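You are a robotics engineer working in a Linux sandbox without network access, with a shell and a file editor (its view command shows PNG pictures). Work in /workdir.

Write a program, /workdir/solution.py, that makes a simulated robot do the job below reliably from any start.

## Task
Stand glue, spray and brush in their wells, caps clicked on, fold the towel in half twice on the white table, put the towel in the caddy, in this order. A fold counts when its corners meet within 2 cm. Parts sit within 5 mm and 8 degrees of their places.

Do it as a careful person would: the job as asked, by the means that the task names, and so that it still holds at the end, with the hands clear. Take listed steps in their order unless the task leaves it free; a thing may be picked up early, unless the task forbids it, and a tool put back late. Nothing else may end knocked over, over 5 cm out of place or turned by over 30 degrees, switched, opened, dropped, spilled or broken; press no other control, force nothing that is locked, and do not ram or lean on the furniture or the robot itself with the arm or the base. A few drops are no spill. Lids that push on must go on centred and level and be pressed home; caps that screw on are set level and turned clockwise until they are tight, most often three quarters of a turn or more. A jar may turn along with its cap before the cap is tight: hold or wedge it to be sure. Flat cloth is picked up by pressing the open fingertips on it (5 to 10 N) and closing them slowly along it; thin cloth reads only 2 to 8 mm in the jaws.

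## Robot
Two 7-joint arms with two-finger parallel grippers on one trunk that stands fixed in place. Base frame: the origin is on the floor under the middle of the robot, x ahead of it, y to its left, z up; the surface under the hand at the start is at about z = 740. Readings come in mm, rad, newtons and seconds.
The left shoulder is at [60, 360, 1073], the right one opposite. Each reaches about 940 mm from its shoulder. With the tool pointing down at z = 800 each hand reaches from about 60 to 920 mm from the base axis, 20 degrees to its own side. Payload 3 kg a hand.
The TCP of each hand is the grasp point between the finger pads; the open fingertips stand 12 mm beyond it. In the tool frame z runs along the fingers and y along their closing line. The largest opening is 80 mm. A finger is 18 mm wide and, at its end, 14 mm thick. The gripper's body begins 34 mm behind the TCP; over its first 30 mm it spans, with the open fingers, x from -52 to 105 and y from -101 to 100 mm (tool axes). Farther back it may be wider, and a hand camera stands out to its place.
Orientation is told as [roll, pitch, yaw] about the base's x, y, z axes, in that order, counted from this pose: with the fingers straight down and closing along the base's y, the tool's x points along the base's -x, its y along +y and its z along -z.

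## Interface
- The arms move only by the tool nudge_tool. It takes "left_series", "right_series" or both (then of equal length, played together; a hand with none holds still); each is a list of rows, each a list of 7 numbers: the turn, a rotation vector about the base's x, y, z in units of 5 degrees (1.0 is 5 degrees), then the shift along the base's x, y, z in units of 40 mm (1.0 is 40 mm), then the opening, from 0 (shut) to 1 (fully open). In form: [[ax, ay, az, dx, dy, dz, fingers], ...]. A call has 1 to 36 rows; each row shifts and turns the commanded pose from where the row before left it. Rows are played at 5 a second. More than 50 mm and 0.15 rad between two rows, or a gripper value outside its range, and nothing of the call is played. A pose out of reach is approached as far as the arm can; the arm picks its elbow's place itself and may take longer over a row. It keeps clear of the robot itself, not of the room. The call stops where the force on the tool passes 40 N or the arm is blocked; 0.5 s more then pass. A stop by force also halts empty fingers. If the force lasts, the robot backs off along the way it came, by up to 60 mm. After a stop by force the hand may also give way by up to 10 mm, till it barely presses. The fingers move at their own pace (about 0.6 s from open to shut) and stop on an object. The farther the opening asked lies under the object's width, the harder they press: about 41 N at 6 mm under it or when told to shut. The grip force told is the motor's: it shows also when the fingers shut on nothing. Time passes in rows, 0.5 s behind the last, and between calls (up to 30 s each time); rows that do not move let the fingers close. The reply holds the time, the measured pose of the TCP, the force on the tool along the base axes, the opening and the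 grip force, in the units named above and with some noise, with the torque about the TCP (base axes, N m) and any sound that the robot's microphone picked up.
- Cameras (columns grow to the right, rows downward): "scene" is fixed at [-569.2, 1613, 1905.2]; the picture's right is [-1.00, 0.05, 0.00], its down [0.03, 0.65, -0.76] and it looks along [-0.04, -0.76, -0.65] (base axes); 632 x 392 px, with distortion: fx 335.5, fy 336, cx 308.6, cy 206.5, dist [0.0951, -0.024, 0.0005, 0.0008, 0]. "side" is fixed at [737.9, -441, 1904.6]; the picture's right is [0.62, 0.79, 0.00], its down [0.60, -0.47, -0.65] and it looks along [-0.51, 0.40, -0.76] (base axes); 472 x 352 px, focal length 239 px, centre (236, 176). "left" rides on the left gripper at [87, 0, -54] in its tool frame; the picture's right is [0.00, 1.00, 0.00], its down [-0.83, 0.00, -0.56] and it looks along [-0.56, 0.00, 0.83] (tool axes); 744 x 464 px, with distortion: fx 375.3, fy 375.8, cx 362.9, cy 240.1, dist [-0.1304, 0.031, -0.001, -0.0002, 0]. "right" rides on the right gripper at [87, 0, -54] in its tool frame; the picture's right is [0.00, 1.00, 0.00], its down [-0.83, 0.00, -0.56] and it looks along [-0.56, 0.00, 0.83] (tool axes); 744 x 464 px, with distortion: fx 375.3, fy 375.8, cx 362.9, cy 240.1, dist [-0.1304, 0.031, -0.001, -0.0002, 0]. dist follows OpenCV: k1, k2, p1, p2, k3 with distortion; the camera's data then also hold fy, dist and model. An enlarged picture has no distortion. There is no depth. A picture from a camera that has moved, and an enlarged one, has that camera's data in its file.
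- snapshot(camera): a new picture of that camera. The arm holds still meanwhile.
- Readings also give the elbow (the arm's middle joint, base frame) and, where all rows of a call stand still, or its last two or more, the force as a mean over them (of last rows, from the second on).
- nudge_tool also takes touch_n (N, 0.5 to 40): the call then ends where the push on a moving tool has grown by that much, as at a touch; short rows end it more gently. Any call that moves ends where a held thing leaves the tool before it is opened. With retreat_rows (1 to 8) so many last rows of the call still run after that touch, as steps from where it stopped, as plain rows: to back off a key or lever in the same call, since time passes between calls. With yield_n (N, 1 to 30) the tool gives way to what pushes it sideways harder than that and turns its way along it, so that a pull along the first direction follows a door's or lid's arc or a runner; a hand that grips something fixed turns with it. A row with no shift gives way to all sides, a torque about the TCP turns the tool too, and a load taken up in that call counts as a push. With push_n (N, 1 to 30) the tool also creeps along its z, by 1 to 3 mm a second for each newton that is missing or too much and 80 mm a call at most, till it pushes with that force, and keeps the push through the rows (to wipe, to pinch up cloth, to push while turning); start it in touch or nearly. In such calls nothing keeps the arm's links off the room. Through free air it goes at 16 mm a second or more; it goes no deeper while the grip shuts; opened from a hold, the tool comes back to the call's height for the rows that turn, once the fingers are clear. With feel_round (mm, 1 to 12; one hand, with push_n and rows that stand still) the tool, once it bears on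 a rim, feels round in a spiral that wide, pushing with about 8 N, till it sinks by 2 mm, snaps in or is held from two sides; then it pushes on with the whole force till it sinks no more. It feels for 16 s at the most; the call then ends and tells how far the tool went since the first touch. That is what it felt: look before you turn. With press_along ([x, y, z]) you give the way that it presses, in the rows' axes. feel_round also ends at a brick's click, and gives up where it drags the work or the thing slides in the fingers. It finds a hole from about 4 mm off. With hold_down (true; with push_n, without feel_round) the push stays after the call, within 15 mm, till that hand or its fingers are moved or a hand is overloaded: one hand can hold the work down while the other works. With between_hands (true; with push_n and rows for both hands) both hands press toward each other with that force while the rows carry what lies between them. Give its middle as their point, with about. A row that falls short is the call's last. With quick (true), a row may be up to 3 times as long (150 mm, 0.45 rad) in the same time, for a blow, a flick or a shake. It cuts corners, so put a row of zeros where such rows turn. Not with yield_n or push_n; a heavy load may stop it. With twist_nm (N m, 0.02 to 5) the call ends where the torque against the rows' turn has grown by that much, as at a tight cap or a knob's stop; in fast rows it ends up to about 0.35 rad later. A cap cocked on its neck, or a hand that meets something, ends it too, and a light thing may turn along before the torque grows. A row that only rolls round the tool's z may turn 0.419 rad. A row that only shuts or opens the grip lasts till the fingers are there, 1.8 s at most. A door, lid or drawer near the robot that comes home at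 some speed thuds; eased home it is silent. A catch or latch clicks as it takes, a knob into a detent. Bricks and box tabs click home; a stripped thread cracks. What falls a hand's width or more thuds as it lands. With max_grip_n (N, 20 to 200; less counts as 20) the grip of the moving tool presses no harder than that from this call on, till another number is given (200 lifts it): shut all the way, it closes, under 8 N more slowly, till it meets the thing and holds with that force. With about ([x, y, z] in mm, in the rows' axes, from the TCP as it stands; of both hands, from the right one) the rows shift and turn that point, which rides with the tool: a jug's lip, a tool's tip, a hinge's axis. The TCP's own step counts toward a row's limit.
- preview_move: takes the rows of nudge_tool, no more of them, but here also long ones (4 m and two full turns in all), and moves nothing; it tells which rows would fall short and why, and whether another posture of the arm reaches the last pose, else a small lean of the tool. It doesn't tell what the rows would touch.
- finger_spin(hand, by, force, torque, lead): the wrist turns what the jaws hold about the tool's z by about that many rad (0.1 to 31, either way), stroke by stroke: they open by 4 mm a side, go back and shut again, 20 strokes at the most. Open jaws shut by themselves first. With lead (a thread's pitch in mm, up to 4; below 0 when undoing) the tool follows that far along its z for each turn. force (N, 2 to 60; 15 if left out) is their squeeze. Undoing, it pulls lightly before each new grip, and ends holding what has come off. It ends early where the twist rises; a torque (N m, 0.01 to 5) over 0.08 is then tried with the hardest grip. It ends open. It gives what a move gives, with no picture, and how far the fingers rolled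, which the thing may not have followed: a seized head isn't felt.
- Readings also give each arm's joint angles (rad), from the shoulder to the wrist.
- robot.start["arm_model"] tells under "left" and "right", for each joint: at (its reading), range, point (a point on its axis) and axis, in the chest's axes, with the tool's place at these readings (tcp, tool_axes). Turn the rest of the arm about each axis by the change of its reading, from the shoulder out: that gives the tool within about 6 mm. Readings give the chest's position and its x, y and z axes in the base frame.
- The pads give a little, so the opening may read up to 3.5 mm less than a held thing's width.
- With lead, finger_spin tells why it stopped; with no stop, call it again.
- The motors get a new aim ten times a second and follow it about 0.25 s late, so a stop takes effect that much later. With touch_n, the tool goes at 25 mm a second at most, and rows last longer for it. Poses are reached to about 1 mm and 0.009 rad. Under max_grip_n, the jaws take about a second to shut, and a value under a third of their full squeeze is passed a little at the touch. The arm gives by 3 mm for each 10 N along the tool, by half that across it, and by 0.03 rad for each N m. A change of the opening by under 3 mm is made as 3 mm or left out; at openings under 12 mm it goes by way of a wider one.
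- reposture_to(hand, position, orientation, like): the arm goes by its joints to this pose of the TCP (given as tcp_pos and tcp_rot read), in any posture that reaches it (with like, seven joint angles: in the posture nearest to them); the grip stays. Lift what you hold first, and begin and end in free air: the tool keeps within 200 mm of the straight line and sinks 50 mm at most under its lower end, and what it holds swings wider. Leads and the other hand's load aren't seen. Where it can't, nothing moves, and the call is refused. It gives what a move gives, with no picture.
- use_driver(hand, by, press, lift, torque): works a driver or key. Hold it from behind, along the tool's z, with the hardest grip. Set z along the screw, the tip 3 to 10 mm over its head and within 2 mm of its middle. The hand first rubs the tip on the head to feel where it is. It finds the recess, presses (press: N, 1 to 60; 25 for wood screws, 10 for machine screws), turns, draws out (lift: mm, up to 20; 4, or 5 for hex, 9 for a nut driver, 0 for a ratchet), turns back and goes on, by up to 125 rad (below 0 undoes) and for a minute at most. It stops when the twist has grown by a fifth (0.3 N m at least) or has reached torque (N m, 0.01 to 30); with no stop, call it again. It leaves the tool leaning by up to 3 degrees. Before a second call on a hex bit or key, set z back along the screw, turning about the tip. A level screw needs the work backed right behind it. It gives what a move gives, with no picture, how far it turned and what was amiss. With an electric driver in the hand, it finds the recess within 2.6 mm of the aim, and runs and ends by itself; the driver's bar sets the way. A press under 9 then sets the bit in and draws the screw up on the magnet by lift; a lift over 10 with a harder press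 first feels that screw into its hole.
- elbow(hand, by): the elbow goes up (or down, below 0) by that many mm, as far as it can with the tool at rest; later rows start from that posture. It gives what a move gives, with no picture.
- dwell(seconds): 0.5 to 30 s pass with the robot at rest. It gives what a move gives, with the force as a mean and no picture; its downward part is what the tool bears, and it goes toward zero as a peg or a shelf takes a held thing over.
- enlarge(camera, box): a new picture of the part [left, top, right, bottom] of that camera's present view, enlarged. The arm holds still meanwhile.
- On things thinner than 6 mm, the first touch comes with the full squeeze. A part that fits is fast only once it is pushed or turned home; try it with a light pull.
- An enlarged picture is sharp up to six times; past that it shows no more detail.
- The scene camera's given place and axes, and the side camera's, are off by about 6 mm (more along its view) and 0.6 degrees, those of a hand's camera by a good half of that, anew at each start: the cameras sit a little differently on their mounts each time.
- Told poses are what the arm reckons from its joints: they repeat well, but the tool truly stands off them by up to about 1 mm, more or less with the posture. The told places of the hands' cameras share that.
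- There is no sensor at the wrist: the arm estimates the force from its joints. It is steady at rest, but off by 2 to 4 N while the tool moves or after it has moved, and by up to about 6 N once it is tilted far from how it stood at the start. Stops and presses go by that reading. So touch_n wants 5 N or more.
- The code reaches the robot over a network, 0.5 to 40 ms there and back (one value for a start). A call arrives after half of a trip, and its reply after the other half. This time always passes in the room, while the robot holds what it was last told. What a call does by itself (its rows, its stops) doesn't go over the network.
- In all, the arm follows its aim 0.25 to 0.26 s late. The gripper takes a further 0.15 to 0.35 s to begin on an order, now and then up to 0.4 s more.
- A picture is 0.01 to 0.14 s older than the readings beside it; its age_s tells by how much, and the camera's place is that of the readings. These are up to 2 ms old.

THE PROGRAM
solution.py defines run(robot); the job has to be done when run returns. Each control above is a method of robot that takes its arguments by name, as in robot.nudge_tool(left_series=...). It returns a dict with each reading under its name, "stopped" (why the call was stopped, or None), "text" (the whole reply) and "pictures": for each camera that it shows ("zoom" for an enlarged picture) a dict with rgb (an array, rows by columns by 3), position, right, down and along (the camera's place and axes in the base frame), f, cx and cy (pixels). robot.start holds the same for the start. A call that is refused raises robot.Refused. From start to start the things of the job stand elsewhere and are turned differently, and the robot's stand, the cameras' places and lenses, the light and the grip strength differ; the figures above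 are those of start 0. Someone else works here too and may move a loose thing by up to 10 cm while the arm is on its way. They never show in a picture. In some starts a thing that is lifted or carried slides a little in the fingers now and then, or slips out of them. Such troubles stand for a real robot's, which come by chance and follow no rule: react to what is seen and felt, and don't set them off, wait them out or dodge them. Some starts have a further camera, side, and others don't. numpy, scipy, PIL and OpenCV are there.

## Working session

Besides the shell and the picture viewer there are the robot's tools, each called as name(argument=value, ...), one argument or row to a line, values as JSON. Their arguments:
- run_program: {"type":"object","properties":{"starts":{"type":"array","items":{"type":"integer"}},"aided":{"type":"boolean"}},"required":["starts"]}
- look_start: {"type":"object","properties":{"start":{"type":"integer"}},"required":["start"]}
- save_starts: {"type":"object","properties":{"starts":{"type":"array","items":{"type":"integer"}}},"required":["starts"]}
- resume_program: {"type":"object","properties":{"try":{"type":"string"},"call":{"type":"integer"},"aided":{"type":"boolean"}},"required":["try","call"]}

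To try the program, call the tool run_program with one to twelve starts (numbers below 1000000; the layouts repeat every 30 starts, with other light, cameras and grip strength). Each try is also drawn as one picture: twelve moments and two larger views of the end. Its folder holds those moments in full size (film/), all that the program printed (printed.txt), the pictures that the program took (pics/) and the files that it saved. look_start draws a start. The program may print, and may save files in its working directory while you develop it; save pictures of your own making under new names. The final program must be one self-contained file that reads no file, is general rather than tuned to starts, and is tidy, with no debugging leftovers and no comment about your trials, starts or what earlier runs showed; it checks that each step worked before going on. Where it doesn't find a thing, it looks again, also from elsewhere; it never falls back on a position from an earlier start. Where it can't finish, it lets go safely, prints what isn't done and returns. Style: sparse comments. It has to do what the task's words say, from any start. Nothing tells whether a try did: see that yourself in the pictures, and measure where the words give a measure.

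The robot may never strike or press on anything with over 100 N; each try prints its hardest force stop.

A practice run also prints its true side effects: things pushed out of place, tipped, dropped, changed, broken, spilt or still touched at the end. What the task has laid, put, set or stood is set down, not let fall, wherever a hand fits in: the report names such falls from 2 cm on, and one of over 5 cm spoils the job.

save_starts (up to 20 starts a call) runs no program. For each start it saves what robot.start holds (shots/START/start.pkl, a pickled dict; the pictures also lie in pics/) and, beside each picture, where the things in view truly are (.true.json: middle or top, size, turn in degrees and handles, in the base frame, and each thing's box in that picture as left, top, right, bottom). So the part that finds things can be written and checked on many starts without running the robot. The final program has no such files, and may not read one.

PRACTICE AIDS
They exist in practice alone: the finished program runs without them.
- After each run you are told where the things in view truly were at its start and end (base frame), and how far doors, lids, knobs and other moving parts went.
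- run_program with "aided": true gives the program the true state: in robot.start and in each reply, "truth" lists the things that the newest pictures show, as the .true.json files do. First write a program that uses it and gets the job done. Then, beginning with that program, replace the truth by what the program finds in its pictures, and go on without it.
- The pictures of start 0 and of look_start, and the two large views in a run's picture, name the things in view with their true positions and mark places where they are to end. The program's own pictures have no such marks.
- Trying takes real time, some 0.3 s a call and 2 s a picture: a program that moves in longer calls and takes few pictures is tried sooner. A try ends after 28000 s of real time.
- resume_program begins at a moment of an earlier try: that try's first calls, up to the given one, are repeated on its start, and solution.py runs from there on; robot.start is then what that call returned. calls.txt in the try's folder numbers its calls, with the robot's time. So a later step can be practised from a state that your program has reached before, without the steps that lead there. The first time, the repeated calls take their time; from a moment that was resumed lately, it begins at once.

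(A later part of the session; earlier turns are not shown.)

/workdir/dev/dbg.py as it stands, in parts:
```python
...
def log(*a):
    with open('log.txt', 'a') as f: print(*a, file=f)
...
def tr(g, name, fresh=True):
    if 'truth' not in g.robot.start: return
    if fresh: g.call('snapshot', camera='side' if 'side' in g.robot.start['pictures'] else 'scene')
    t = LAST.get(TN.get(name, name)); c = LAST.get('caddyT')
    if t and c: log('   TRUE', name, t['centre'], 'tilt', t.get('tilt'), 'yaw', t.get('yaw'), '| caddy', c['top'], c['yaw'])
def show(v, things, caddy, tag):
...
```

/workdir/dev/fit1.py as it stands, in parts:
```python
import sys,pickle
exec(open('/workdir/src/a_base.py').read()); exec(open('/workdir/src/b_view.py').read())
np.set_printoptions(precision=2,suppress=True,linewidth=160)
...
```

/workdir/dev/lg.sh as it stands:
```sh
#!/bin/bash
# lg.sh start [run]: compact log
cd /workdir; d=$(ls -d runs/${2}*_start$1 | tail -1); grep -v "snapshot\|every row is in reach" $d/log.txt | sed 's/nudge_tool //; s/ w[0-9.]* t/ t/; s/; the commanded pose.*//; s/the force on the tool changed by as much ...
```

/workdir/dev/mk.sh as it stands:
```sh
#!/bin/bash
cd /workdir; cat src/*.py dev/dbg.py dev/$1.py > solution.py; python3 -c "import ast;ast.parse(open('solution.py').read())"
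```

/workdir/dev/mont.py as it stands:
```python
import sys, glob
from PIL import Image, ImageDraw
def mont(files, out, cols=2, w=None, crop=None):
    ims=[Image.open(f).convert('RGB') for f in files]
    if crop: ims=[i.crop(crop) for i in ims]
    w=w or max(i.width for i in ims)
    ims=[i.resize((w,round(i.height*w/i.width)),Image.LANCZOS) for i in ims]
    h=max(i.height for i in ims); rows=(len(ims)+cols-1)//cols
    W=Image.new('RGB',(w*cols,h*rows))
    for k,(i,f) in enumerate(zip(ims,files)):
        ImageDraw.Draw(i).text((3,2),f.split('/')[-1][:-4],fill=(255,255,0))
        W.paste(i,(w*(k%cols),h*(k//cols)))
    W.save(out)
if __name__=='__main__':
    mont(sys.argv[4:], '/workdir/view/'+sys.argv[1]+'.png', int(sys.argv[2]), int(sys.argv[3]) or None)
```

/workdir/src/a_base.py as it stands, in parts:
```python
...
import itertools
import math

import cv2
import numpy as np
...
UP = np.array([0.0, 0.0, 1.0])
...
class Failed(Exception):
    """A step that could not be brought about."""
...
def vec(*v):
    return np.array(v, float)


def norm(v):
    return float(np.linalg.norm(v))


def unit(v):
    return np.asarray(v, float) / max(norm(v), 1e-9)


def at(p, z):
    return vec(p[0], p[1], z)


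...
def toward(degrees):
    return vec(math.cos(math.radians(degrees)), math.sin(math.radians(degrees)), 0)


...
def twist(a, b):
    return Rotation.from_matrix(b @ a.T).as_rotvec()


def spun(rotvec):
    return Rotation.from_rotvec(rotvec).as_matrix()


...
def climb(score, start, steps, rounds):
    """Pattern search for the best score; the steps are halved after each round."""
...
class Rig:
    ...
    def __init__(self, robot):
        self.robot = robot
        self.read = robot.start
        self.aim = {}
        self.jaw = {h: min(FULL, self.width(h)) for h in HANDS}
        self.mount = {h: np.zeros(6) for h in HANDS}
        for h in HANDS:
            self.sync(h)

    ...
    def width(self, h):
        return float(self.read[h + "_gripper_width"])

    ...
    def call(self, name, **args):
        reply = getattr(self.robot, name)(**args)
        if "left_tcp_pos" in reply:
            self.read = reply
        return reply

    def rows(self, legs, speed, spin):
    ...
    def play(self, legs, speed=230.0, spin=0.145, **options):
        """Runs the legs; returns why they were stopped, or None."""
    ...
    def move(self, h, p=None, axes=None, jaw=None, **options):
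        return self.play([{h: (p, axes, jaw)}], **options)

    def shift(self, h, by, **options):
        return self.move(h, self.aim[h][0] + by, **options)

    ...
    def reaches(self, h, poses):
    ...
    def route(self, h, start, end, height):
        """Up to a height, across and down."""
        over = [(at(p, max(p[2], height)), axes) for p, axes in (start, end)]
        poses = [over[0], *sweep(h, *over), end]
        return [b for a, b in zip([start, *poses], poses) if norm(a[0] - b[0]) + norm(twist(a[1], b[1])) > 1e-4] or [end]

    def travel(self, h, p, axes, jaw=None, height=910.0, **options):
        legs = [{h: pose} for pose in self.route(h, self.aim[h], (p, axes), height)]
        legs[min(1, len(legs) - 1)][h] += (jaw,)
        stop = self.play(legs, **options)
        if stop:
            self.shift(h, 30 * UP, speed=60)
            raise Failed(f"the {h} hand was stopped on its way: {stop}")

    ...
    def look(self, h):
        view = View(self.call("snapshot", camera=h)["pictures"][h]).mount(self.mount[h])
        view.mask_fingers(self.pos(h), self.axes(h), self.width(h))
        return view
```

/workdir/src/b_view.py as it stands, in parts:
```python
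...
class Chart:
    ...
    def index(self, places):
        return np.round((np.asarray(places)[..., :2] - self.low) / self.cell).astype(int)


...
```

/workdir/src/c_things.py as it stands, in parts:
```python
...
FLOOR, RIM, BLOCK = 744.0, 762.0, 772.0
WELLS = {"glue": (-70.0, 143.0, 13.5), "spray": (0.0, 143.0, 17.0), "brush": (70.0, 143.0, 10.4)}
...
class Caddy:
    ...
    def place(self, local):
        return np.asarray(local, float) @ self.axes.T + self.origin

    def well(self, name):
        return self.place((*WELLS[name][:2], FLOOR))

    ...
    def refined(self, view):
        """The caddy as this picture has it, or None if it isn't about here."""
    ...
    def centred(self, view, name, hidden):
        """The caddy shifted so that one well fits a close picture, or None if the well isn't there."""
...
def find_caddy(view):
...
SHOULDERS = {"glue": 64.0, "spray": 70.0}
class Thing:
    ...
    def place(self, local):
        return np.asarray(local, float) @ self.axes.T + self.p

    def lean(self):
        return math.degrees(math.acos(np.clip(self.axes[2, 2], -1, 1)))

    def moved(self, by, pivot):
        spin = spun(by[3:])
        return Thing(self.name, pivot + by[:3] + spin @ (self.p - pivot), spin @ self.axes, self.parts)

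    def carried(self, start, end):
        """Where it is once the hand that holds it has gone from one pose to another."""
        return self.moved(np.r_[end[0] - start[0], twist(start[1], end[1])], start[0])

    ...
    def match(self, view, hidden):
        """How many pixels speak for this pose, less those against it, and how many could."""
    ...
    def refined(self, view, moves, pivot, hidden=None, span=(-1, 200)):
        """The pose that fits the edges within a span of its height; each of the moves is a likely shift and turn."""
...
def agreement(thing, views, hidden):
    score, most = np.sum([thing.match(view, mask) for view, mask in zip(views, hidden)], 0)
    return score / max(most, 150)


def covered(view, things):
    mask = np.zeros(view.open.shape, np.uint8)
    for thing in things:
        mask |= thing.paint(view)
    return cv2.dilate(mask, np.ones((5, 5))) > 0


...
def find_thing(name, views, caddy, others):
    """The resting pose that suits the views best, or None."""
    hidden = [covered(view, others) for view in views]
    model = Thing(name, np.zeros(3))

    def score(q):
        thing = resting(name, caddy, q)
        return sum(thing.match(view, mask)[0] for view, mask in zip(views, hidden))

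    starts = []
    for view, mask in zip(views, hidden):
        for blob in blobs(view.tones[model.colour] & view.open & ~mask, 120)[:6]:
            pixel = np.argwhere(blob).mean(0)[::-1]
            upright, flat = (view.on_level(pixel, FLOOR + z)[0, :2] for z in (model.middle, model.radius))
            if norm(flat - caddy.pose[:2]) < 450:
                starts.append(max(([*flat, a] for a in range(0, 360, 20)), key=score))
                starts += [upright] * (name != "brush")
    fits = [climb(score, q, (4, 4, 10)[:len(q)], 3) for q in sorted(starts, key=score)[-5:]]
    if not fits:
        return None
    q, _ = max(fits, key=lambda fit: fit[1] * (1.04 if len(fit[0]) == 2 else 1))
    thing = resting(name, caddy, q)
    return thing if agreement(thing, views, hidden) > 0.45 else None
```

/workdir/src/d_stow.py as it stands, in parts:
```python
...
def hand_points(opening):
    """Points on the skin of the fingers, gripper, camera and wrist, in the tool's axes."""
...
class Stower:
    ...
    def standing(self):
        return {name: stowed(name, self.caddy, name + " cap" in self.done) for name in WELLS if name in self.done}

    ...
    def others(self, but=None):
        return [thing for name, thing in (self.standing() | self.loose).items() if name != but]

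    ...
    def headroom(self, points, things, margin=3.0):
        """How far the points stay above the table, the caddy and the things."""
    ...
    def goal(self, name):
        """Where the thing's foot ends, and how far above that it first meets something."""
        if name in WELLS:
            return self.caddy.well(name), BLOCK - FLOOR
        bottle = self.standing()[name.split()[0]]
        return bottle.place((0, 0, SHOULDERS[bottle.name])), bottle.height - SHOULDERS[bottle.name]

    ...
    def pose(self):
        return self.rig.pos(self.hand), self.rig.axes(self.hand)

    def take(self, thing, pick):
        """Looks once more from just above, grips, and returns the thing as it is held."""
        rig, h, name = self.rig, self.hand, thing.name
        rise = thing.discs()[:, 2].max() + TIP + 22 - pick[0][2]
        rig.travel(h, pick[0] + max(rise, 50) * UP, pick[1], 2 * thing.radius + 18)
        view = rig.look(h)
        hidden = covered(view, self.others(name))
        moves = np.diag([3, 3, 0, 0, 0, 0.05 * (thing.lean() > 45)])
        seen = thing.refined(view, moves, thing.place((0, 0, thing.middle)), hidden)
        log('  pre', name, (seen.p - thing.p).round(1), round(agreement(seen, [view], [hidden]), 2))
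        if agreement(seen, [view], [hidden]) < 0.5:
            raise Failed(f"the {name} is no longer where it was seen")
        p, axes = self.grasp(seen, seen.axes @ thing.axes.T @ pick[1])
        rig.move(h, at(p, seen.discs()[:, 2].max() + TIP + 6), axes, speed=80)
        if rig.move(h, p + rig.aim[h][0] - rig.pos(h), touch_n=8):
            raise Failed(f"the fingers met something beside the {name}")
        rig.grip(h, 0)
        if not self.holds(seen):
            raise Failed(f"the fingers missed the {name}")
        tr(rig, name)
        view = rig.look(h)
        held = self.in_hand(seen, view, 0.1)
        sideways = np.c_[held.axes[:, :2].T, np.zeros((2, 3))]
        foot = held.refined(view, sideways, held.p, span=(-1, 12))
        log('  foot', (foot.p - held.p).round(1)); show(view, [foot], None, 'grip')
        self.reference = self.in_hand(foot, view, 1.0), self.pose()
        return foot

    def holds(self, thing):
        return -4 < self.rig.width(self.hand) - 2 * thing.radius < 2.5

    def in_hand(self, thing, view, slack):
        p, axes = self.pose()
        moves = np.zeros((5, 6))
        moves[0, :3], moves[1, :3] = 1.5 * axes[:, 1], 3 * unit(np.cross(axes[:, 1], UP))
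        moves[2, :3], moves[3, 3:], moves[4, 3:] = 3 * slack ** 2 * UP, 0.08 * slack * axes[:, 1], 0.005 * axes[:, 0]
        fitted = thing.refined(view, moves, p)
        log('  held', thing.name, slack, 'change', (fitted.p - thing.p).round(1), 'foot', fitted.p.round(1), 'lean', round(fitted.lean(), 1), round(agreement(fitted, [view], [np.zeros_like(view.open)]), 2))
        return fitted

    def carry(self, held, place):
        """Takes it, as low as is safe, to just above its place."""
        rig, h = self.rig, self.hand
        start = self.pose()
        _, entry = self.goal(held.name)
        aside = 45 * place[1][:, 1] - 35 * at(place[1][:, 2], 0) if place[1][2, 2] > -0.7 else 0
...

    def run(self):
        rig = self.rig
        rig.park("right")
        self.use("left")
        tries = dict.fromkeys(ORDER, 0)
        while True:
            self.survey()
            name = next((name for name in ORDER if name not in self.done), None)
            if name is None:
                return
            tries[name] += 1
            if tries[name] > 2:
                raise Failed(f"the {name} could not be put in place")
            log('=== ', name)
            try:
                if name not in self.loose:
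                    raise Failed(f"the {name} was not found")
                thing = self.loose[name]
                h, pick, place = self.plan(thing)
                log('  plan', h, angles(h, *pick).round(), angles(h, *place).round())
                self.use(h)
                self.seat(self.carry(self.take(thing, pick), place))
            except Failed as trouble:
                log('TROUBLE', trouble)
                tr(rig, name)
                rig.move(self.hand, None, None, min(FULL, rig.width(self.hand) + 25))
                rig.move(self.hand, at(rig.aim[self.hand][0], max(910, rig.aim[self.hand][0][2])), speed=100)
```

run_program(
  starts=[0,1,2,4,5,9],
  aided=true,
)

```text
start 0: the program ran to its end; ended at 188 s after 203 calls; force stops 0; side effects: none; picture: runs/017_start0/film.png
truly, at the start (base frame, mm): glue stick middle [535.0, 191.0, 786.0], turned 7.0 degrees; bed spray middle [413.0, 177.0, 792.0], turned 7.0 degrees; nozzle brush middle [487.0, 67.0, 752.0], turned 97.0 degrees; glue cap middle [421.0, 117.0, 757.0], turned 7.0 degrees; spray cap middle [542.0, 132.0, 760.0], turned 7.0 degrees; towel middle [480.0, -156.0, 765.0], its own corners [[434.0, -187.0, 760.0], [498.0, -250.0, 758.0], [407.0, -207.0, 741.0], [508.0, -67.0, 741.0]], 18% lying open; white table top [646.0, -183.0, 740.0], turned -90.0 degrees; caddy top [480.0, 129.0, 744.0], turned 7.0 degrees; caddy middle [476.0, 159.0, 756.0], turned 7.0 degrees; box leaflet middle [935.0, 157.0, 873.0], turned -90.0 degrees; fan carrier middle [636.0, 639.0, 764.0], turned 0.0 degrees
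truly, at the end (base frame, mm): glue stick middle [392.0, 264.0, 786.0], turned 9.0 degrees; bed spray middle [462.0, 272.0, 792.0], turned 21.0 degrees; nozzle brush middle [532.0, 280.0, 795.0], turned -30.0 degrees; glue cap middle [392.0, 264.0, 822.0], turned 7.0 degrees; spray cap middle [462.0, 272.0, 830.0], turned 3.0 degrees; towel middle [480.0, -156.0, 765.0], its own corners [[434.0, -187.0, 760.0], [498.0, -250.0, 758.0], [407.0, -207.0, 741.0], [508.0, -67.0, 741.0]], 18% lying open; white table top [646.0, -183.0, 740.0], turned -90.0 degrees; caddy top [480.0, 129.0, 744.0], turned 7.0 degrees; caddy middle [476.0, 159.0, 756.0], turned 7.0 degrees; folded teal t-shirt middle [461.0, -641.0, 771.0], turned -89.0 degrees; folded teal t-shirt middle [469.0, -637.0, 750.0], turned -91.0 degrees

start 1: the program ran to its end; ended at 103 s after 99 calls; force stops 0; side effects: none; picture: runs/017_start1/film.png
truly, at the start (base frame, mm): glue stick middle [380.0, 237.0, 786.0], turned 127.0 degrees; bed spray middle [453.0, 139.0, 792.0], turned 127.0 degrees; nozzle brush middle [512.0, 257.0, 752.0], turned -143.0 degrees; glue cap middle [501.0, 175.0, 757.0], turned 127.0 degrees; spray cap middle [428.0, 273.0, 760.0], turned 127.0 degrees; towel middle [453.0, -236.0, 766.0], its own corners [[401.0, -241.0, 749.0], [463.0, -329.0, 748.0], [393.0, -293.0, 767.0], [478.0, -121.0, 741.0]], 20% lying open; white table top [646.0, -233.0, 740.0], turned -90.0 degrees; caddy top [461.0, 220.0, 744.0], turned 127.0 degrees; fan carrier middle [636.0, 589.0, 764.0], turned 0.0 degrees; caddy middle [437.0, 202.0, 756.0], turned 127.0 degrees
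truly, at the end (base frame, mm): glue stick middle [388.0, 79.0, 786.0], turned 122.0 degrees; bed spray middle [347.0, 135.0, 792.0], turned 118.0 degrees; nozzle brush middle [512.0, 257.0, 752.0], turned -143.0 degrees; glue cap middle [501.0, 175.0, 757.0], turned 127.0 degrees; spray cap middle [428.0, 273.0, 760.0], turned 127.0 degrees; towel middle [453.0, -236.0, 766.0], its own corners [[401.0, -241.0, 749.0], [463.0, -329.0, 748.0], [393.0, -293.0, 767.0], [478.0, -121.0, 741.0]], 20% lying open; white table top [646.0, -233.0, 740.0], turned -90.0 degrees; caddy top [461.0, 220.0, 744.0], turned 127.0 degrees; caddy middle [437.0, 202.0, 756.0], turned 127.0 degrees; folded teal t-shirt middle [461.0, -691.0, 771.0], turned -89.0 degrees; folded teal t-shirt middle [470.0, -687.0, 750.0], turned -91.0 degrees
FAILED the brush could not be put in place

start 2: the program ran to its end; ended at 91 s after 99 calls; force stops 0; side effects: none; picture: runs/017_start2/film.png
truly, at the start (base frame, mm): glue stick middle [455.0, 82.0, 786.0], turned -133.0 degrees; bed spray middle [538.0, 171.0, 792.0], turned -133.0 degrees; nozzle brush middle [412.0, 208.0, 752.0], turned -43.0 degrees; glue cap middle [495.0, 212.0, 757.0], turned -133.0 degrees; spray cap middle [411.0, 123.0, 760.0], turned -133.0 degrees; towel middle [454.0, -276.0, 763.0], its own corners [[396.0, -277.0, 752.0], [459.0, -368.0, 749.0], [410.0, -301.0, 795.0], [470.0, -143.0, 741.0]], 25% lying open; white table top [646.0, -333.0, 740.0], turned -90.0 degrees; caddy top [457.0, 165.0, 744.0], turned -133.0 degrees; caddy middle [479.0, 144.0, 756.0], turned -133.0 degrees; fan carrier middle [636.0, 489.0, 764.0], turned 0.0 degrees; winder leaflet middle [935.0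, -443.0, 873.0], turned -90.0 degrees; box leaflet middle [935.0, 7.0, 873.0], turned -90.0 degrees
truly, at the end (base frame, mm): glue stick middle [609.0, 119.0, 786.0], turned -137.0 degrees; bed spray middle [561.0, 67.0, 792.0], turned -142.0 degrees; nozzle brush middle [412.0, 208.0, 752.0], turned -43.0 degrees; glue cap middle [495.0, 212.0, 757.0], turned -133.0 degrees; spray cap middle [411.0, 123.0, 760.0], turned -133.0 degrees; towel middle [454.0, -276.0, 763.0], its own corners [[396.0, -277.0, 752.0], [459.0, -368.0, 749.0], [410.0, -301.0, 795.0], [470.0, -143.0, 741.0]], 25% lying open; white table top [646.0, -333.0, 740.0], turned -90.0 degrees; caddy top [457.0, 165.0, 744.0], turned -133.0 degrees; caddy middle [479.0, 144.0, 756.0], turned -133.0 degrees; folded teal t-shirt middle [461.0, -791.0, 771.0], turned -89.0 degrees; folded teal t-shirt middle [470.0, -787.0, 750.0], turned -91.0 degrees; fan carrier middle [636.0, 489.0, 764.0], turned 0.0 degrees
FAILED the brush could not be put in place

start 4: the program ran to its end; ended at 157 s after 172 calls; force stops 0; side effects: none; picture: runs/017_start4/film.png
truly, at the start (base frame, mm): glue stick middle [444.0, 26.0, 786.0], turned -97.0 degrees; bed spray middle [459.0, 147.0, 792.0], turned -97.0 degrees; nozzle brush middle [335.0, 102.0, 752.0], turned -7.0 degrees; spray cap middle [384.0, 33.0, 760.0], turned -97.0 degrees; towel middle [459.0, -289.0, 765.0], its own corners [[409.0, -304.0, 744.0], [484.0, -377.0, 757.0], [405.0, -321.0, 810.0], [448.0, -155.0, 741.0]], 23% lying open; white table top [646.0, -333.0, 740.0], turned -90.0 degrees; caddy top [397.0, 94.0, 744.0], turned -97.0 degrees; fan carrier middle [636.0, 489.0, 764.0], turned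 0.0 degrees; caddy middle [427.0, 90.0, 756.0], turned -97.0 degrees
truly, at the end (base frame, mm): glue stick middle [548.0, 146.0, 786.0], turned -80.0 degrees; bed spray middle [539.0, 77.0, 792.0], turned -101.0 degrees; nozzle brush middle [530.0, 7.0, 795.0], turned 168.0 degrees; glue cap middle [548.0, 146.0, 822.0], turned -89.0 degrees; spray cap middle [539.0, 77.0, 830.0], turned -83.0 degrees; towel middle [459.0, -289.0, 765.0], its own corners [[409.0, -304.0, 744.0], [484.0, -377.0, 757.0], [405.0, -321.0, 810.0], [448.0, -155.0, 741.0]], 23% lying open; white table top [646.0, -333.0, 740.0], turned -90.0 degrees; caddy top [397.0, 94.0, 744.0], turned -97.0 degrees; caddy middle [427.0, 90.0, 756.0], turned -97.0 degrees; folded teal t-shirt middle [461.0, -791.0, 771.0], turned -89.0 degrees; folded teal t-shirt middle [470.0, -787.0, 750.0], turned -91.0 degrees

start 5: the program ran to its end; ended at 81 s after 93 calls; force stops 0; side effects: none; picture: runs/017_start5/film.png
truly, at the start (base frame, mm): glue stick middle [456.0, 385.0, 786.0], turned 141.0 degrees; bed spray middle [551.0, 309.0, 792.0], turned 141.0 degrees; nozzle brush middle [578.0, 438.0, 752.0], turned -129.0 degrees; glue cap middle [589.0, 356.0, 757.0], turned 141.0 degrees; spray cap middle [493.0, 432.0, 760.0], turned 141.0 degrees; towel middle [531.0, -126.0, 766.0], its own corners [[486.0, -145.0, 741.0], [560.0, -223.0, 745.0], [467.0, -179.0, 744.0], [519.0, -8.0, 741.0]], 19% lying open; white table top [696.0, -183.0, 740.0], turned -90.0 degrees; caddy top [539.0, 390.0, 744.0], turned 141.0 degrees; caddy middle [520.0, 366.0, 756.0], turned 141.0 degrees; fan carrier middle [686.0, 639.0, 764.0], turned 0.0 degrees
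truly, at the end (base frame, mm): glue stick middle [504.0, 235.0, 786.0], turned 167.0 degrees; bed spray middle [449.0, 278.0, 792.0], turned 136.0 degrees; nozzle brush middle [578.0, 438.0, 752.0], turned -129.0 degrees; glue cap middle [589.0, 356.0, 757.0], turned 141.0 degrees; spray cap middle [493.0, 432.0, 760.0], turned 141.0 degrees; towel middle [531.0, -126.0, 766.0], its own corners [[486.0, -145.0, 741.0], [560.0, -223.0, 745.0], [467.0, -179.0, 744.0], [519.0, -8.0, 741.0]], 19% lying open; white table top [696.0, -183.0, 740.0], turned -90.0 degrees; caddy top [539.0, 390.0, 744.0], turned 141.0 degrees; caddy middle [520.0, 366.0, 756.0], turned 141.0 degrees; folded teal t-shirt middle [511.0, -641.0, 771.0], turned -89.0 degrees; folded teal t-shirt middle [520.0, -637.0, 750.0], turned -91.0 degrees; fan carrier middle [686.0, 639.0, 764.0], turned 0.0 degrees
FAILED the brush could not be put in place

start 9: the program ran to its end; ended at 148 s after 171 calls; force stops 1, the hardest at 43 N; side effects: none; picture: runs/017_start9/film.png
truly, at the start (base frame, mm): glue stick middle [428.0, 334.0, 786.0], turned 85.0 degrees; bed spray middle [416.0, 213.0, 792.0], turned 85.0 degrees; nozzle brush middle [539.0, 261.0, 752.0], turned 175.0 degrees; glue cap middle [476.0, 207.0, 757.0], turned 85.0 degrees; spray cap middle [488.0, 329.0, 760.0], turned 85.0 degrees; towel middle [431.0, -160.0, 764.0], its own corners [[383.0, -165.0, 742.0], [428.0, -270.0, 750.0], [426.0, -155.0, 794.0], [471.0, -30.0, 741.0]], 25% lying open; white table top [646.0, -183.0, 740.0], turned -90.0 degrees; caddy top [477.0, 267.0, 744.0], turned 85.0 degrees; caddy middle [447.0, 270.0, 756.0], turned 85.0 degrees; fan carrier middle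 [636.0, 639.0, 764.0], turned 0.0 degrees; winder leaflet middle [935.0, -293.0, 873.0], turned -90.0 degrees; box leaflet middle [935.0, 157.0, 873.0], turned -90.0 degrees
truly, at the end (base frame, mm): glue stick middle [328.0, 212.0, 786.0], turned 75.0 degrees; bed spray middle [334.0, 281.0, 792.0], turned 91.0 degrees; nozzle brush middle [341.0, 351.0, 795.0], turned -22.0 degrees; glue cap middle [328.0, 212.0, 822.0], turned 74.0 degrees; spray cap middle [334.0, 281.0, 830.0], turned 83.0 degrees; towel middle [431.0, -160.0, 764.0], its own corners [[383.0, -165.0, 742.0], [428.0, -270.0, 750.0], [426.0, -155.0, 794.0], [471.0, -30.0, 741.0]], 25% lying open; white table top [646.0, -183.0, 740.0], turned -90.0 degrees; caddy top [477.0, 267.0, 744.0], turned 85.0 degrees; caddy middle [447.0, 270.0, 756.0], turned 85.0 degrees; folded teal t-shirt middle [461.0, -641.0, 771.0], turned -89.0 degrees; folded teal t-shirt middle [470.0, -637.0, 750.0], turned -91.0 degrees; fan carrier middle [636.0, 639.0, 764.0], turned 0.0 degrees
```

```bash
cd /workdir; dev/lg.sh 0 | grep -v "^#.* g[0-9]*$" | grep -v "found\|stowed" | tail -75
```

```text
  off [ 0.7  0.8 35.7] 0.3
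  off [-0.1 -0.1 31.3] 0.3
   TRUE spray [462.0, 272.0, 824.0] tilt 0 yaw 22.0 | caddy [480.0, 129.0, 744.0] 7.0
  left -0.1
   TRUE spray [462.0, 272.0, 792.0] tilt 0 yaw 22.0 | caddy [480.0, 129.0, 744.0] 7.0
===  brush
  plan left [-172.  -15.    0.] [60. 75.  0.]
  pre brush [0.2 2.4 0. ] 0.92
   TRUE brush [487.0, 66.0, 752.0] tilt 90 yaw 97.0 | caddy [480.0, 129.0, 744.0] 7.0
  held brush 0.1 change [-1.2 -1.   0.8] foot [435.1  59.6 752.4] lean 90.7 0.85
  foot [0.  0.  0.1]
  held brush 1.0 change [0.3 0.  0. ] foot [435.3  59.6 752.5] lean 90.6 0.85
   TRUE brush [509.0, 330.0, 845.0] tilt 0 yaw -30.0 | caddy [480.0, 129.0, 744.0] 7.0
  held brush 1.0 change [0.3 0.2 2.6] foot [509.3 331.1 795.7] lean 0.2 0.49
  well 0 0 [0. 0. 0.]
  off [-0.2 -1.5 39. ] 0.1
  off [-0.2 -0.  34.4] 0.1
  off [-0.3 -0.1 30.7] 0.0
   TRUE brush [531.0, 279.0, 827.0] tilt 1 yaw -30.0 | caddy [480.0, 129.0, 744.0] 7.0
#78 t87.6 | L [535.4, 285.9, 836.2] r[1, 76, 61] F[-1.5, -1.3, -0.1] w15.1 g41 !!  4 (left hand): TOUCH
  left 27.3
#79 t95.7 | L [536.4, 287.3, 808.4] r[0, 75, 60] F[-1.4, -1.2, 1.0] w15.1 g41 !! the left tool went since the first touch: [0.9, 1.3, -27.7] /  10 (left hand): it sank and bears again, or is held from two sides
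  left -0.5
   TRUE brush [532.0, 280.0, 795.0] tilt 0 yaw -30.0 | caddy [480.0, 129.0, 744.0] 7.0
===  glue cap
  plan left [-54.   0.   0.] [-51.   0.   0.]
  pre glue cap [0.8 2.2 0. ] 0.85
   TRUE glue cap [421.0, 118.0, 758.0] tilt 1 yaw 6.0 | caddy [480.0, 129.0, 744.0] 7.0
  held glue cap 0.1 change [ 1.  -0.3  0. ] foot [422.3 117.9 744. ] lean 0.5 0.98
  foot [-0.1  0.2 -0. ]
  held glue cap 1.0 change [-0.6  1.   1. ] foot [421.6 119.1 745.1] lean 0.7 0.95
   TRUE glue cap [394.0, 262.0, 857.0] tilt 1 yaw 9.0 | caddy [480.0, 129.0, 744.0] 7.0
  held glue cap 1.0 change [-0.2 -0.2 -0.2] foot [393.3 262.1 844. ] lean 0.6 0.96
  bottle [1.3 0.6 0. ]
  off [ 2.3 -0.7 31.2] 0.3
  off [-0.3  0.4 26.2] 0.3
  off [-0.2 -1.  21.9] 0.3
   TRUE glue cap [393.0, 263.0, 844.0] tilt 1 yaw 9.0 | caddy [480.0, 129.0, 744.0] 7.0
#113 t134.6 | L [391.8, 262.4, 829.0] r[0, 0, -51] F[0.0, -2.5, -1.2] w25.2 g40 !! heard: snap /  6 (left hand): TOUCH
  left 0.2
#114 t135.6 | L [391.7, 261.8, 828.2] r[1, 0, -51] F[0.9, -2.3, -0.2] w24.9 g41 !!  3 (left hand): TOUCH
  left -0.6
   TRUE glue cap [393.0, 262.0, 822.0] tilt 1 yaw 8.0 | caddy [480.0, 129.0, 744.0] 7.0
#116 t136.7 | L [393.1, 261.9, 828.1] r[1, 0, -51] F[1.8, -3.2, 1.7] w25.2 g42 !!  3 (left hand): TOUCH
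  left -0.7
   TRUE glue cap [393.0, 262.0, 822.0] tilt 2 yaw 8.0 | caddy [480.0, 129.0, 744.0] 7.0
#118 t137.9 | L [393.3, 262.1, 827.7] r[1, 0, -51] F[2.5, -1.9, 2.5] w25.2 g42 !!  3 (left hand): TOUCH
  left -1.1
   TRUE glue cap [394.0, 262.0, 822.0] tilt 2 yaw 8.0 | caddy [480.0, 129.0, 744.0] 7.0
   TRUE glue cap [392.0, 264.0, 822.0] tilt 0 yaw 7.0 | caddy [480.0, 129.0, 744.0] 7.0
===  spray cap
  plan left [-30.   0.   0.] [-32.   0.   0.]
  pre spray cap [ 1.6 -0.2  0. ] 0.92
   TRUE spray cap [542.0, 132.0, 760.0] tilt 1 yaw 6.0 | caddy [480.0, 129.0, 744.0] 7.0
  held spray cap 0.1 change [0.5 1.1 0. ] foot [543.4 133.  744. ] lean 0.6 0.87
  foot [-0.2  0.3 -0. ]
  held spray cap 1.0 change [-0.5  0.2  1. ] foot [542.7 133.5 745. ] lean 1.7 0.83
   TRUE spray cap [460.0, 271.0, 873.0] tilt 0 yaw 4.0 | caddy [480.0, 129.0, 744.0] 7.0
  held spray cap 1.0 change [-0.7  0.6  0.4] foot [459.5 272.5 857.7] lean 2.7 0.89
  bottle [0.7 1.6 0. ]
  off [-1.2 -0.4 37.9] 0.4
  off [ 0.3  0.2 33.2] 0.4
  off [-0.1  0.2 29. ] 0.3
   TRUE spray cap [462.0, 272.0, 860.0] tilt 1 yaw 4.0 | caddy [480.0, 129.0, 744.0] 7.0
  left 0.3
#144 t162.9 | L [462.5, 271.3, 839.0] r[0, 1, -33] F[0.9, -1.9, -0.5] w32.2 g41 !! heard: snap /  3 (left hand): TOUCH
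  left -0.8
   TRUE spray cap [462.0, 272.0, 830.0] tilt 0 yaw 4.0 | caddy [480.0, 129.0, 744.0] 7.0
#146 t164.4 | L [462.5, 270.9, 839.0] r[0, 1, -33] F[1.5, -1.5, 1.1] w32.2 g41 !!  4 (left hand): TOUCH
  left -0.8
   TRUE spray cap [462.0, 271.0, 830.0] tilt 1 yaw 4.0 | caddy [480.0, 129.0, 744.0] 7.0
#148 t166.3 | L [463.3, 270.9, 838.8] r[0, 1, -33] F[1.1, -0.9, 1.8] w31.9 g41 !!  5 (left hand): TOUCH
  left -1.0
   TRUE spray cap [463.0, 271.0, 830.0] tilt 1 yaw 3.0 | caddy [480.0, 129.0, 744.0] 7.0
   TRUE spray cap [462.0, 272.0, 830.0] tilt 0 yaw 3.0 | caddy [480.0, 129.0, 744.0] 7.0
```

```bash
cd /workdir && cat > dev/sm.py <<'EOF'
import sys,glob,re
pre=sys.argv[1]
for d in sorted(glob.glob(f'/workdir/runs/{pre}_start*'),key=lambda d:int(d.split('start')[-1])):
    out=''
    for l in open(d+'/log.txt'):
        l=l.rstrip()
        if l.startswith('==='): out+='\n   '+l[4:].strip()+':'
        elif l.startswith('  plan'): out+=' '+re.sub(r'[\[\].]',' ',l[7:]).replace('left','L').replace('right','R')
        elif l.startswith('  left'): out+=' <'+l[7:]+'>'
        elif l.startswith(('TROUBLE','FAILED','NOTE')): out+=' '+l
        elif 'heard' in l: out+=' ('+re.search(r'heard: ([^/]*)',l).group(1).strip()+')'
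        if 'passed its limit' in l or 'blocked' in l or 'out of reach' in l or 'left the' in l: out+=' !!'+l.split()[0]+l.split('!!')[-1][:90]
    print(d.split('/')[-1],re.sub(r'(?<=\S) +',' ',out))
EOF
python3 dev/sm.py 017; dev/lg.sh 1 | grep "preview" | cut -c1-200 | sed 's/^#[0-9]* preview_move w[0-9.]* //' | sort | uniq -c | sort -rn | head -12; dev/lg.sh 9 | grep -B6 -A3 "passed its"
```

```text
017_start0 
   glue: L -40 0 0 -36 0 0 <0.0>
   spray: L -47 0 0 -32 0 0 <-0.1>
   brush: L -172 -15 0 60 75 0 <27.3> <-0.5>
   glue cap: L -54 0 0 -51 0 0 (snap) <0.2> <-0.6> <-0.7> <-1.1>
   spray cap: L -30 0 0 -32 0 0 <0.3> (snap) <-0.8> <-0.8> <-1.0>
017_start1 
   glue: L -86 0 0 -91 0 0 <0.4>
   spray: L -50 0 0 -58 0 0 <0.2>
   brush: L -232 -15 0 35 75 0 TROUBLE the brush is no longer where it was seen
   brush: L -232 -15 0 35 75 0 TROUBLE the brush is no longer where it was seen FAILED the brush could not be put in place
017_start2 
   glue: L -70 0 0 -74 0 0 <-0.3>
   spray: L -72 0 0 -80 0 0 <0.2>
   brush: L -132 -15 0 -102 75 0 TROUBLE the brush is no longer where it was seen
   brush: L -132 -15 0 -102 75 0 TROUBLE the brush is no longer where it was seen FAILED the brush could not be put in place
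017_start4 
   glue: L -61 0 0 -44 0 0 <0.2>
   spray: L -48 0 0 -51 0 0 <0.0>
   brush: L 83 -15 -0 -102 75 0 <-1.9>
   glue cap: L -51 0 0 -44 0 0 <1.5> (snap) <0.2> <0.1> <-0.3>
   spray cap: L -65 0 0 -51 0 0 <1.1> (snap) <0.1> <0.1> <-0.1>
017_start5 
   glue: L -16 0 0 9 0 0 <0.3>
   spray: L -26 0 0 -32 0 0 <0.2>
   brush: TROUBLE the brush was not found
   brush: TROUBLE the brush was not found FAILED the brush could not be put in place
017_start9 
   glue: L -39 0 0 -49 0 0 <-0.1>
   spray: L -42 0 0 -36 0 0 <-0.5>
   brush: L -95 -15 0 68 75 -0 <-0.8>
   glue cap: L -40 0 0 -49 0 0 <0.4> (snap) <-1.0> <-1.2> !!#106 stopped in row 5 (left hand): the force on the tool passed its limit at 43 N (the reading <-2.9>
   spray cap: L -69 0 0 -66 0 0 (snap) <13.0> <12.9> <12.5> <12.3>
#102 t109.7 | L [326.7, 212.3, 828.4] r[0, 0, -49] F[-0.1, -0.2, 2.7] w25.1 g36 !! heard: snap /  4 (left hand): TOUCH
  left -1.0
   TRUE glue cap [327.0, 212.0, 822.0] tilt 1 yaw 74.0 | caddy [477.0, 267.0, 744.0] 85.0
#104 t111.2 | L [327.3, 212.1, 828.2] r[0, 0, -49] F[-1.2, 0.2, 4.2] w25.1 g36 !!  5 (left hand): TOUCH
  left -1.2
   TRUE glue cap [327.0, 212.0, 822.0] tilt 0 yaw 74.0 | caddy [477.0, 267.0, 744.0] 85.0
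#106 t113.0 | L [329.0, 210.9, 826.5] r[0, -1, -49] F[-1.5, -0.4, 8.9] w24.6 g36 !!  5 (left hand): the force on the tool passed its limit at 43 N (the readings are from after the stop)
  left -2.9
   TRUE glue cap [329.0, 211.0, 822.0] tilt 1 yaw 74.0 | caddy [477.0, 267.0, 744.0] 85.0
#108 t115.4 | L [328.8, 211.0, 826.4] r[0, -1, -49] F[-2.3, 1.7, 0.7] w37.7 g0
```

```bash
cd /workdir && dev/lg.sh 9 | sed -n '/=== *spray cap/,$p' | grep -v "^#.* g[0-9]*$" | head -24; dev/lg.sh 1 | grep "brush"|head -12;  dev/lg.sh 5 | grep "brush" | head; python3 dev/mont.py a 3 620 $(ls runs/017_start9/dbg*grip.jpg | tail -1) $(ls runs/017_start9/dbg*hover.jpg | tail -1) $(ls runs/017_start0/dbg*hover.jpg | sed -n 3p) $(ls runs/017_start1/pics/*left.png | tail -1) $(ls runs/017_start2/pics/*left.png | tail -3 | head -1) $(ls runs/017_start5/pics/*left.png | tail -1)
```

```text
===  spray cap
  plan left [-69.   0.   0.] [-66.   0.   0.]
  pre spray cap [-0.3  0.3  0. ] 0.88
   TRUE spray cap [488.0, 328.0, 760.0] tilt 0 yaw 84.0 | caddy [477.0, 267.0, 744.0] 85.0
  held spray cap 0.1 change [ 0.2 -1.2  0. ] foot [488.  327.8 744. ] lean 0.3 0.86
  foot [ 0.  0. -0.]
  held spray cap 1.0 change [ 0.  -0.2  0.2] foot [488.  327.7 744.2] lean 1.6 0.86
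   TRUE spray cap [335.0, 281.0, 859.0] tilt 2 yaw 85.0 | caddy [477.0, 267.0, 744.0] 85.0
  held spray cap 1.0 change [-0.1  2.2 -2.4] foot [335.  281.9 853.6] lean 0.8 0.51
  bottle [0.8 1.  0. ]
  off [ 0.5  0.2 37.7] 0.2
  off [ 0.3 -0.5 33. ] 0.4
  off [-0.3  0.6 29.1] 0.2
   TRUE spray cap [335.0, 283.0, 846.0] tilt 2 yaw 85.0 | caddy [477.0, 267.0, 744.0] 85.0
#131 t135.5 | L [334.6, 282.9, 853.3] r[0, 0, -66] F[-1.3, -0.3, 1.7] w31.5 g34 !! heard: snap /  6 (left hand): TOUCH
  left 13.0
#132 t136.8 | L [335.1, 282.5, 853.2] r[0, 0, -66] F[-0.6, -0.7, 1.6] w31.5 g34 !!  4 (left hand): TOUCH
  left 12.9
   TRUE spray cap [335.0, 282.0, 830.0] tilt 1 yaw 84.0 | caddy [477.0, 267.0, 744.0] 85.0
#134 t138.3 | L [335.0, 282.6, 852.8] r[0, 0, -66] F[-1.1, 0.6, 1.9] w31.5 g34 !!  5 (left hand): TOUCH
  left 12.5
   TRUE spray cap [335.0, 282.0, 830.0] tilt 1 yaw 84.0 | caddy [477.0, 267.0, 744.0] 85.0
#136 t140.0 | L [335.2, 282.2, 852.6] r[0, 0, -66] F[0.1, 0.1, 4.1] w31.5 g34 !!  6 (left hand): TOUCH
  left 12.3
  stowed? brush [ 0.35 -1.  ]
  found brush (array([523.6, 242.3, 751.6]), 90)
  stowed? brush [ 0.35 -1.  ]
  found brush (array([522.7, 242.5, 751.6]), 90)
  stowed? brush [ 0.35 -1.  ]
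  found brush (array([522.2, 243.8, 751.6]), 90)
===  brush
  pre brush [-1.3  1.3  0. ] 0.02
TROUBLE the brush is no longer where it was seen
   TRUE brush [512.0, 257.0, 752.0] tilt 90 yaw -143.0 | caddy [461.0, 220.0, 744.0] 127.0
  stowed? brush [ 0.35 -1.  ]
  found brush (array([522.8, 242.6, 751.6]), 90)
  stowed? brush [ 0.35 -1.  ]
  found brush None
  stowed? brush [ 0.35 -1.  ]
  found brush None
  stowed? brush [ 0.35 -1.  ]
  found brush None
===  brush
TROUBLE the brush was not found
   TRUE brush [578.0, 438.0, 752.0] tilt 90 yaw -129.0 | caddy [539.0, 390.0, 744.0] 141.0
  stowed? brush [ 0.35 -1.  ]
```

View /workdir/view/a.png

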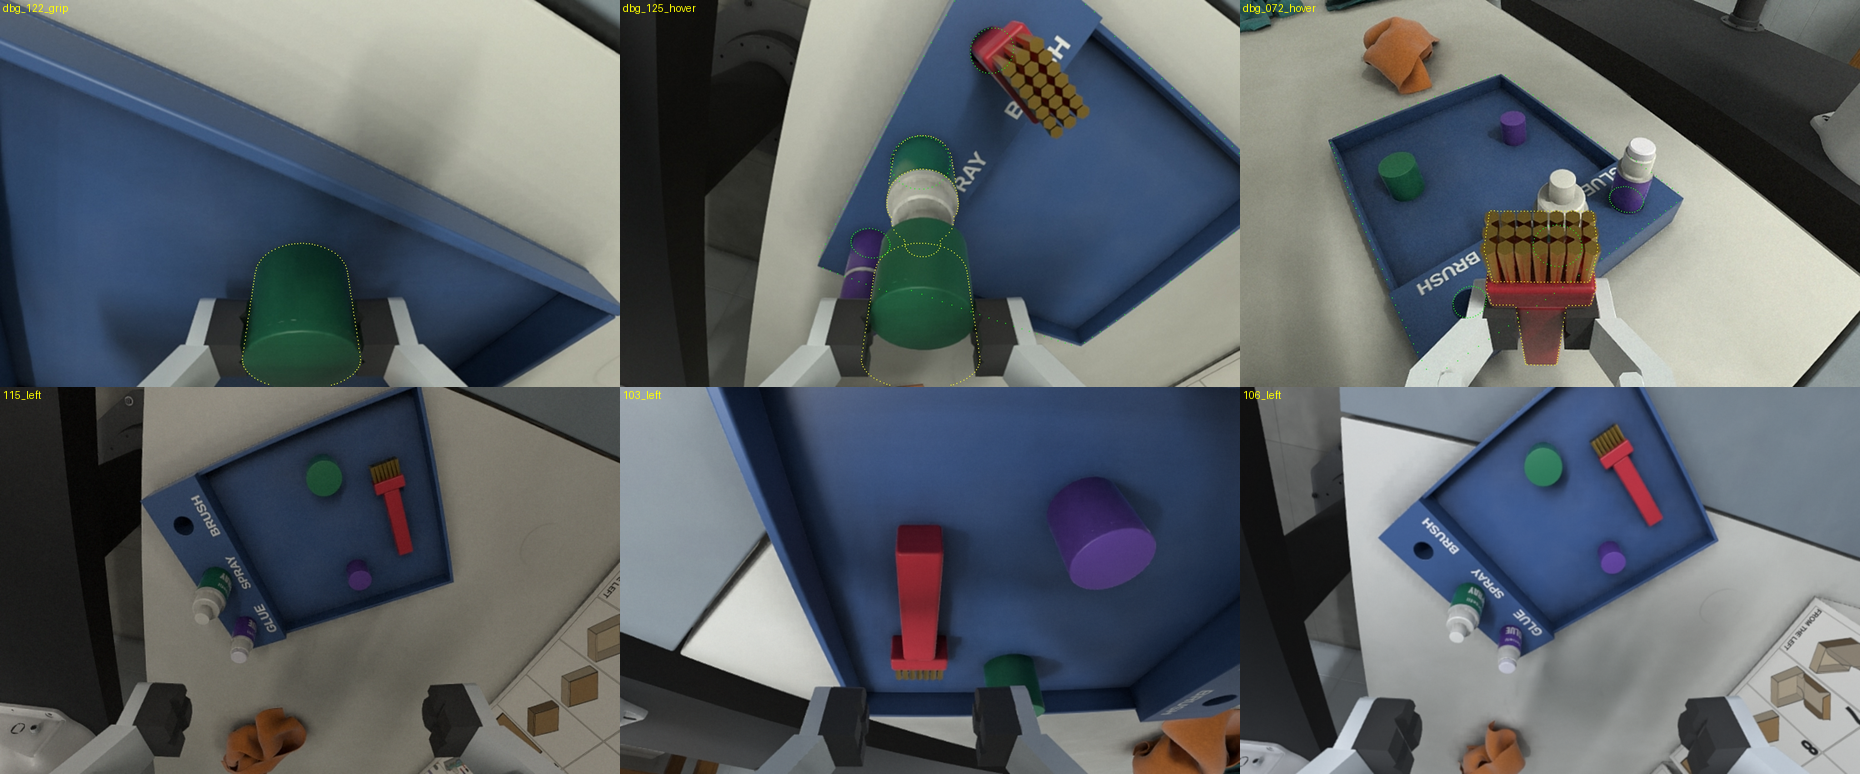

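```bash
cd /workdir && python3 - <<'EOF'
s=open('src/a_base.py').read()
s=s.replace('''        if "left_tcp_pos" in reply:
            self.read = reply
''','''        if "left_tcp_pos" in reply:
            self.read = reply
        self.clicks += len(re.findall("heard:.*(?:snap|click)", reply["text"]))
''').replace('''        self.aim = {}
''','''        self.aim, self.clicks = {}, 0
''').replace('import math\n','import math\nimport re\n')
open('src/a_base.py','w').write(s)

s=open('src/c_things.py').read()
s=s.replace('''                starts.append(max(([*flat, a] for a in range(0, 360, 20)), key=score))
                starts += [upright] * (name != "brush")
    fits = [climb(score, q, (4, 4, 10)[:len(q)], 3) for q in sorted(starts, key=score)[-5:]]
''','''                along = max(range(0, 360, 15), key=lambda a: score([*flat, a]))
                for a in (along, along + 180):
                    starts.append(max(([*flat + d * toward(a)[:2], a] for d in range(-20, 21, 5)), key=score))
                starts += [upright] * (name != "brush")
    fits = [climb(score, q, (4, 4, 10)[:len(q)], 3) for q in sorted(starts, key=score)[-6:]]
''')
open('src/c_things.py','w').write(s)

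s=open('src/d_stow.py').read()
a=s.index('        tr(rig, name)\n        view = rig.look(h)\n        held ='); b=s.index('    def run(self)')
s=s[:a]+'''        view = rig.look(h)
        return self.by_foot(seen.refined(view, self.play_in_hand(3, 0.03, 0.008), self.pose()[0]), view)

    def holds(self, thing):
        return -4 < self.rig.width(self.hand) - 2 * thing.radius < 2.5

    def play_in_hand(self, level, upward, swing):
        """The shifts and turns that are likely for a thing between the pads."""
        axes = self.pose()[1]
        moves = np.zeros((4, 6))
        moves[:3, :3] = 1.5 * axes[:, 1], level * unit(np.cross(axes[:, 1], UP)), upward * UP
        moves[3, 3:] = swing * axes[:, 1]
        return moves

    def by_foot(self, held, view):
        return held.refined(view, np.c_[held.axes[:, :2].T, np.zeros((2, 3))], held.p, span=(-1, 12))

    def gauge(self, held, view):
        """The held thing as it sits in the fingers now."""
        if not self.holds(held):
            raise Failed(f"the {held.name} slipped out")
        pivot, blank = self.pose()[0], np.zeros_like(view.open)
        moves = self.play_in_hand(1, 1, math.radians(1))[1:]
        sunk = BLOCK - held.p[2] + 15 if held.name in WELLS else -1

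        def score(q):
            return held.moved(q @ moves, pivot).match(view, blank)[0] * (1 - 0.003 * (abs(q[0]) + abs(q[2])))

        start = max((vec(0, -d, 0) for d in range(0, 26, 2)), key=score)
        now = held.moved(climb(score, start, (2, 2, 4), 2)[0] @ moves, pivot)
        now = now.refined(view, self.play_in_hand(1, 3, 0.03), pivot, span=(sunk, 200))
        log('  gauge', (now.p - held.p).round(1), round(np.degrees(norm(twist(held.axes, now.axes))), 1), round(agreement(now, [view], [blank]), 2))
        if norm(now.p - held.p) < 3 and norm(twist(held.axes, now.axes)) < 0.06:
            return held
        log('NOTE slid', (now.p - held.p).round(0), round(np.degrees(norm(twist(held.axes, now.axes)))))
        return self.by_foot(now, view) if sunk < 0 else now

    def carry(self, held, place):
        """Takes it, as low as is safe, to where the camera sees both it and its place."""
        rig, h = self.rig, self.hand
        start = self.pose()
        things = self.others(held.name)
        body = (held.place(np.vstack([corners for _, corners in held.parts])) - start[0]) @ start[1]
        skin = np.vstack([hand_points(2 * held.radius), body])
        p, axes = place[0] + (self.goal(held.name)[1] + 26) * UP, place[1]
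        if axes[2, 2] > -0.7:
            p = max((p + d * axes[:, 1] - 65 * at(axes[:, 2], 0) for d in (-55, 55)),
                    key=lambda q: self.headroom(q + skin @ axes.T, things, 15))
        for height in np.arange(max(start[0][2] + 15, p[2]), 950, 10):
            poses = rig.route(h, start, (p, axes), height)
            steps = [(a[0] + f * (b[0] - a[0]), spun(f * twist(a[1], b[1])) @ a[1])
                     for a, b in zip(poses, poses[1:]) for f in np.linspace(0, 1, 7)]
            if all(self.headroom(q + skin @ turned.T, things, 8) > 22 for q, turned in steps) and rig.reaches(h, poses):
                break
        rig.travel(h, p, axes, height=height, speed=130, spin=0.11)
        return held.carried(start, self.pose())

    def target(self, held, view):
        """Where the held thing's foot is to end, from a close picture."""
        name = held.name
        if name in WELLS:
            caddy = self.caddy.centred(view, name, covered(view, [held, *self.others(name)]))
            if caddy is None:
                caddy = self.caddy.refined(view) or find_caddy(view)
                log('NOTE no well', caddy and (caddy.pose - self.caddy.pose).round(1))
            self.caddy = caddy or self.caddy
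            return self.caddy.well(name)
        bottle = self.standing()[name.split()[0]]
        hidden = covered(view, [held])
        seen = bottle.refined(view, np.diag([1.5, 1.5, 0, 0, 0, 0]), bottle.p, hidden, span=(55, 200))
        log('  bottle', (seen.p - bottle.p).round(1), round(agreement(seen, [view], [hidden]), 2))
        return seen.place((0, 0, SHOULDERS[bottle.name]))

    def steer(self, held, foot, gaps):
        """Brings the held thing upright over a place in steps, each making good the arm's lag."""
        rig, h = self.rig, self.hand
        for k, gap in enumerate(gaps):
            start = self.pose()
            spin = spun(np.cross(held.axes[:, 2], UP))
            lag = at(rig.aim[h][0] - start[0], 0) * (k > 0)
            wish = foot + gap * UP + spin @ (start[0] - held.p) + lag
            far = norm(wish - start[0]) > 30
            stop = rig.move(h, wish, spin @ (rig.aim[h][1] if k else start[1]), **({"speed": 70} if far else {"touch_n": 9}))
            held = held.carried(start, self.pose())
            if stop:
                break
        log('  off', (held.p - foot).round(1), round(held.lean(), 1))
        return held

    def lower(self, held, foot, force):
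        rig, h, start = self.rig, self.hand, self.pose()
        rig.shift(h, (foot[2] - held.p[2] - 0.3 * force) * UP, touch_n=force, speed=20 if force < 10 else 10)
        log('  left', round(held.carried(start, self.pose()).p[2] - foot[2], 1))
        return held.carried(start, self.pose())

    def seat(self, held):
        rig, h, name = self.rig, self.hand, held.name
        view = rig.look(h)
        held = self.gauge(held, view)
        tr(rig, name)
        foot, entry = self.target(held, view), self.goal(name)[1]
        show(view, [held], self.caddy, 'hover')
        clicks = rig.clicks
        held = self.lower(self.steer(held, foot, (entry + 17, entry + 9, entry + 3)), foot, 9)
        if held.p[2] > foot[2] + 4 and rig.clicks == clicks:
            view = rig.look(h)
            held = self.gauge(held, view)
            show(view, [held], self.caddy, 'stuck')
            tr(rig, name)
        if held.p[2] > foot[2] + 6 and rig.clicks == clicks:
            start = self.pose()
            rig.play([{h: (), "rows": 10}], push_n=8, feel_round=4, press_along=[0, 0, -1])
            held = held.carried(start, self.pose())
            log('  left F', round(held.p[2] - foot[2], 1))
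        for force in (14, 22, 30) if name not in WELLS else ():
            if rig.clicks == clicks:
                held = self.lower(held, foot, force)
        rig.play([{h: (None, None, 2 * held.radius + 12), "rows": 3, "slow": True}])
        rig.move(h, None, None, 2 * held.radius + 26 if name == "brush" else None)
        rig.move(h, at(rig.aim[h][0], 900), speed=100)

'''+s[b:]
open('src/d_stow.py','w').write(s)
EOF
sed -i 's/if tries\[name\] > 2:/if tries[name] > 3:/' src/d_stow.py
dev/mk.sh e13
```

```text
(no output)
```

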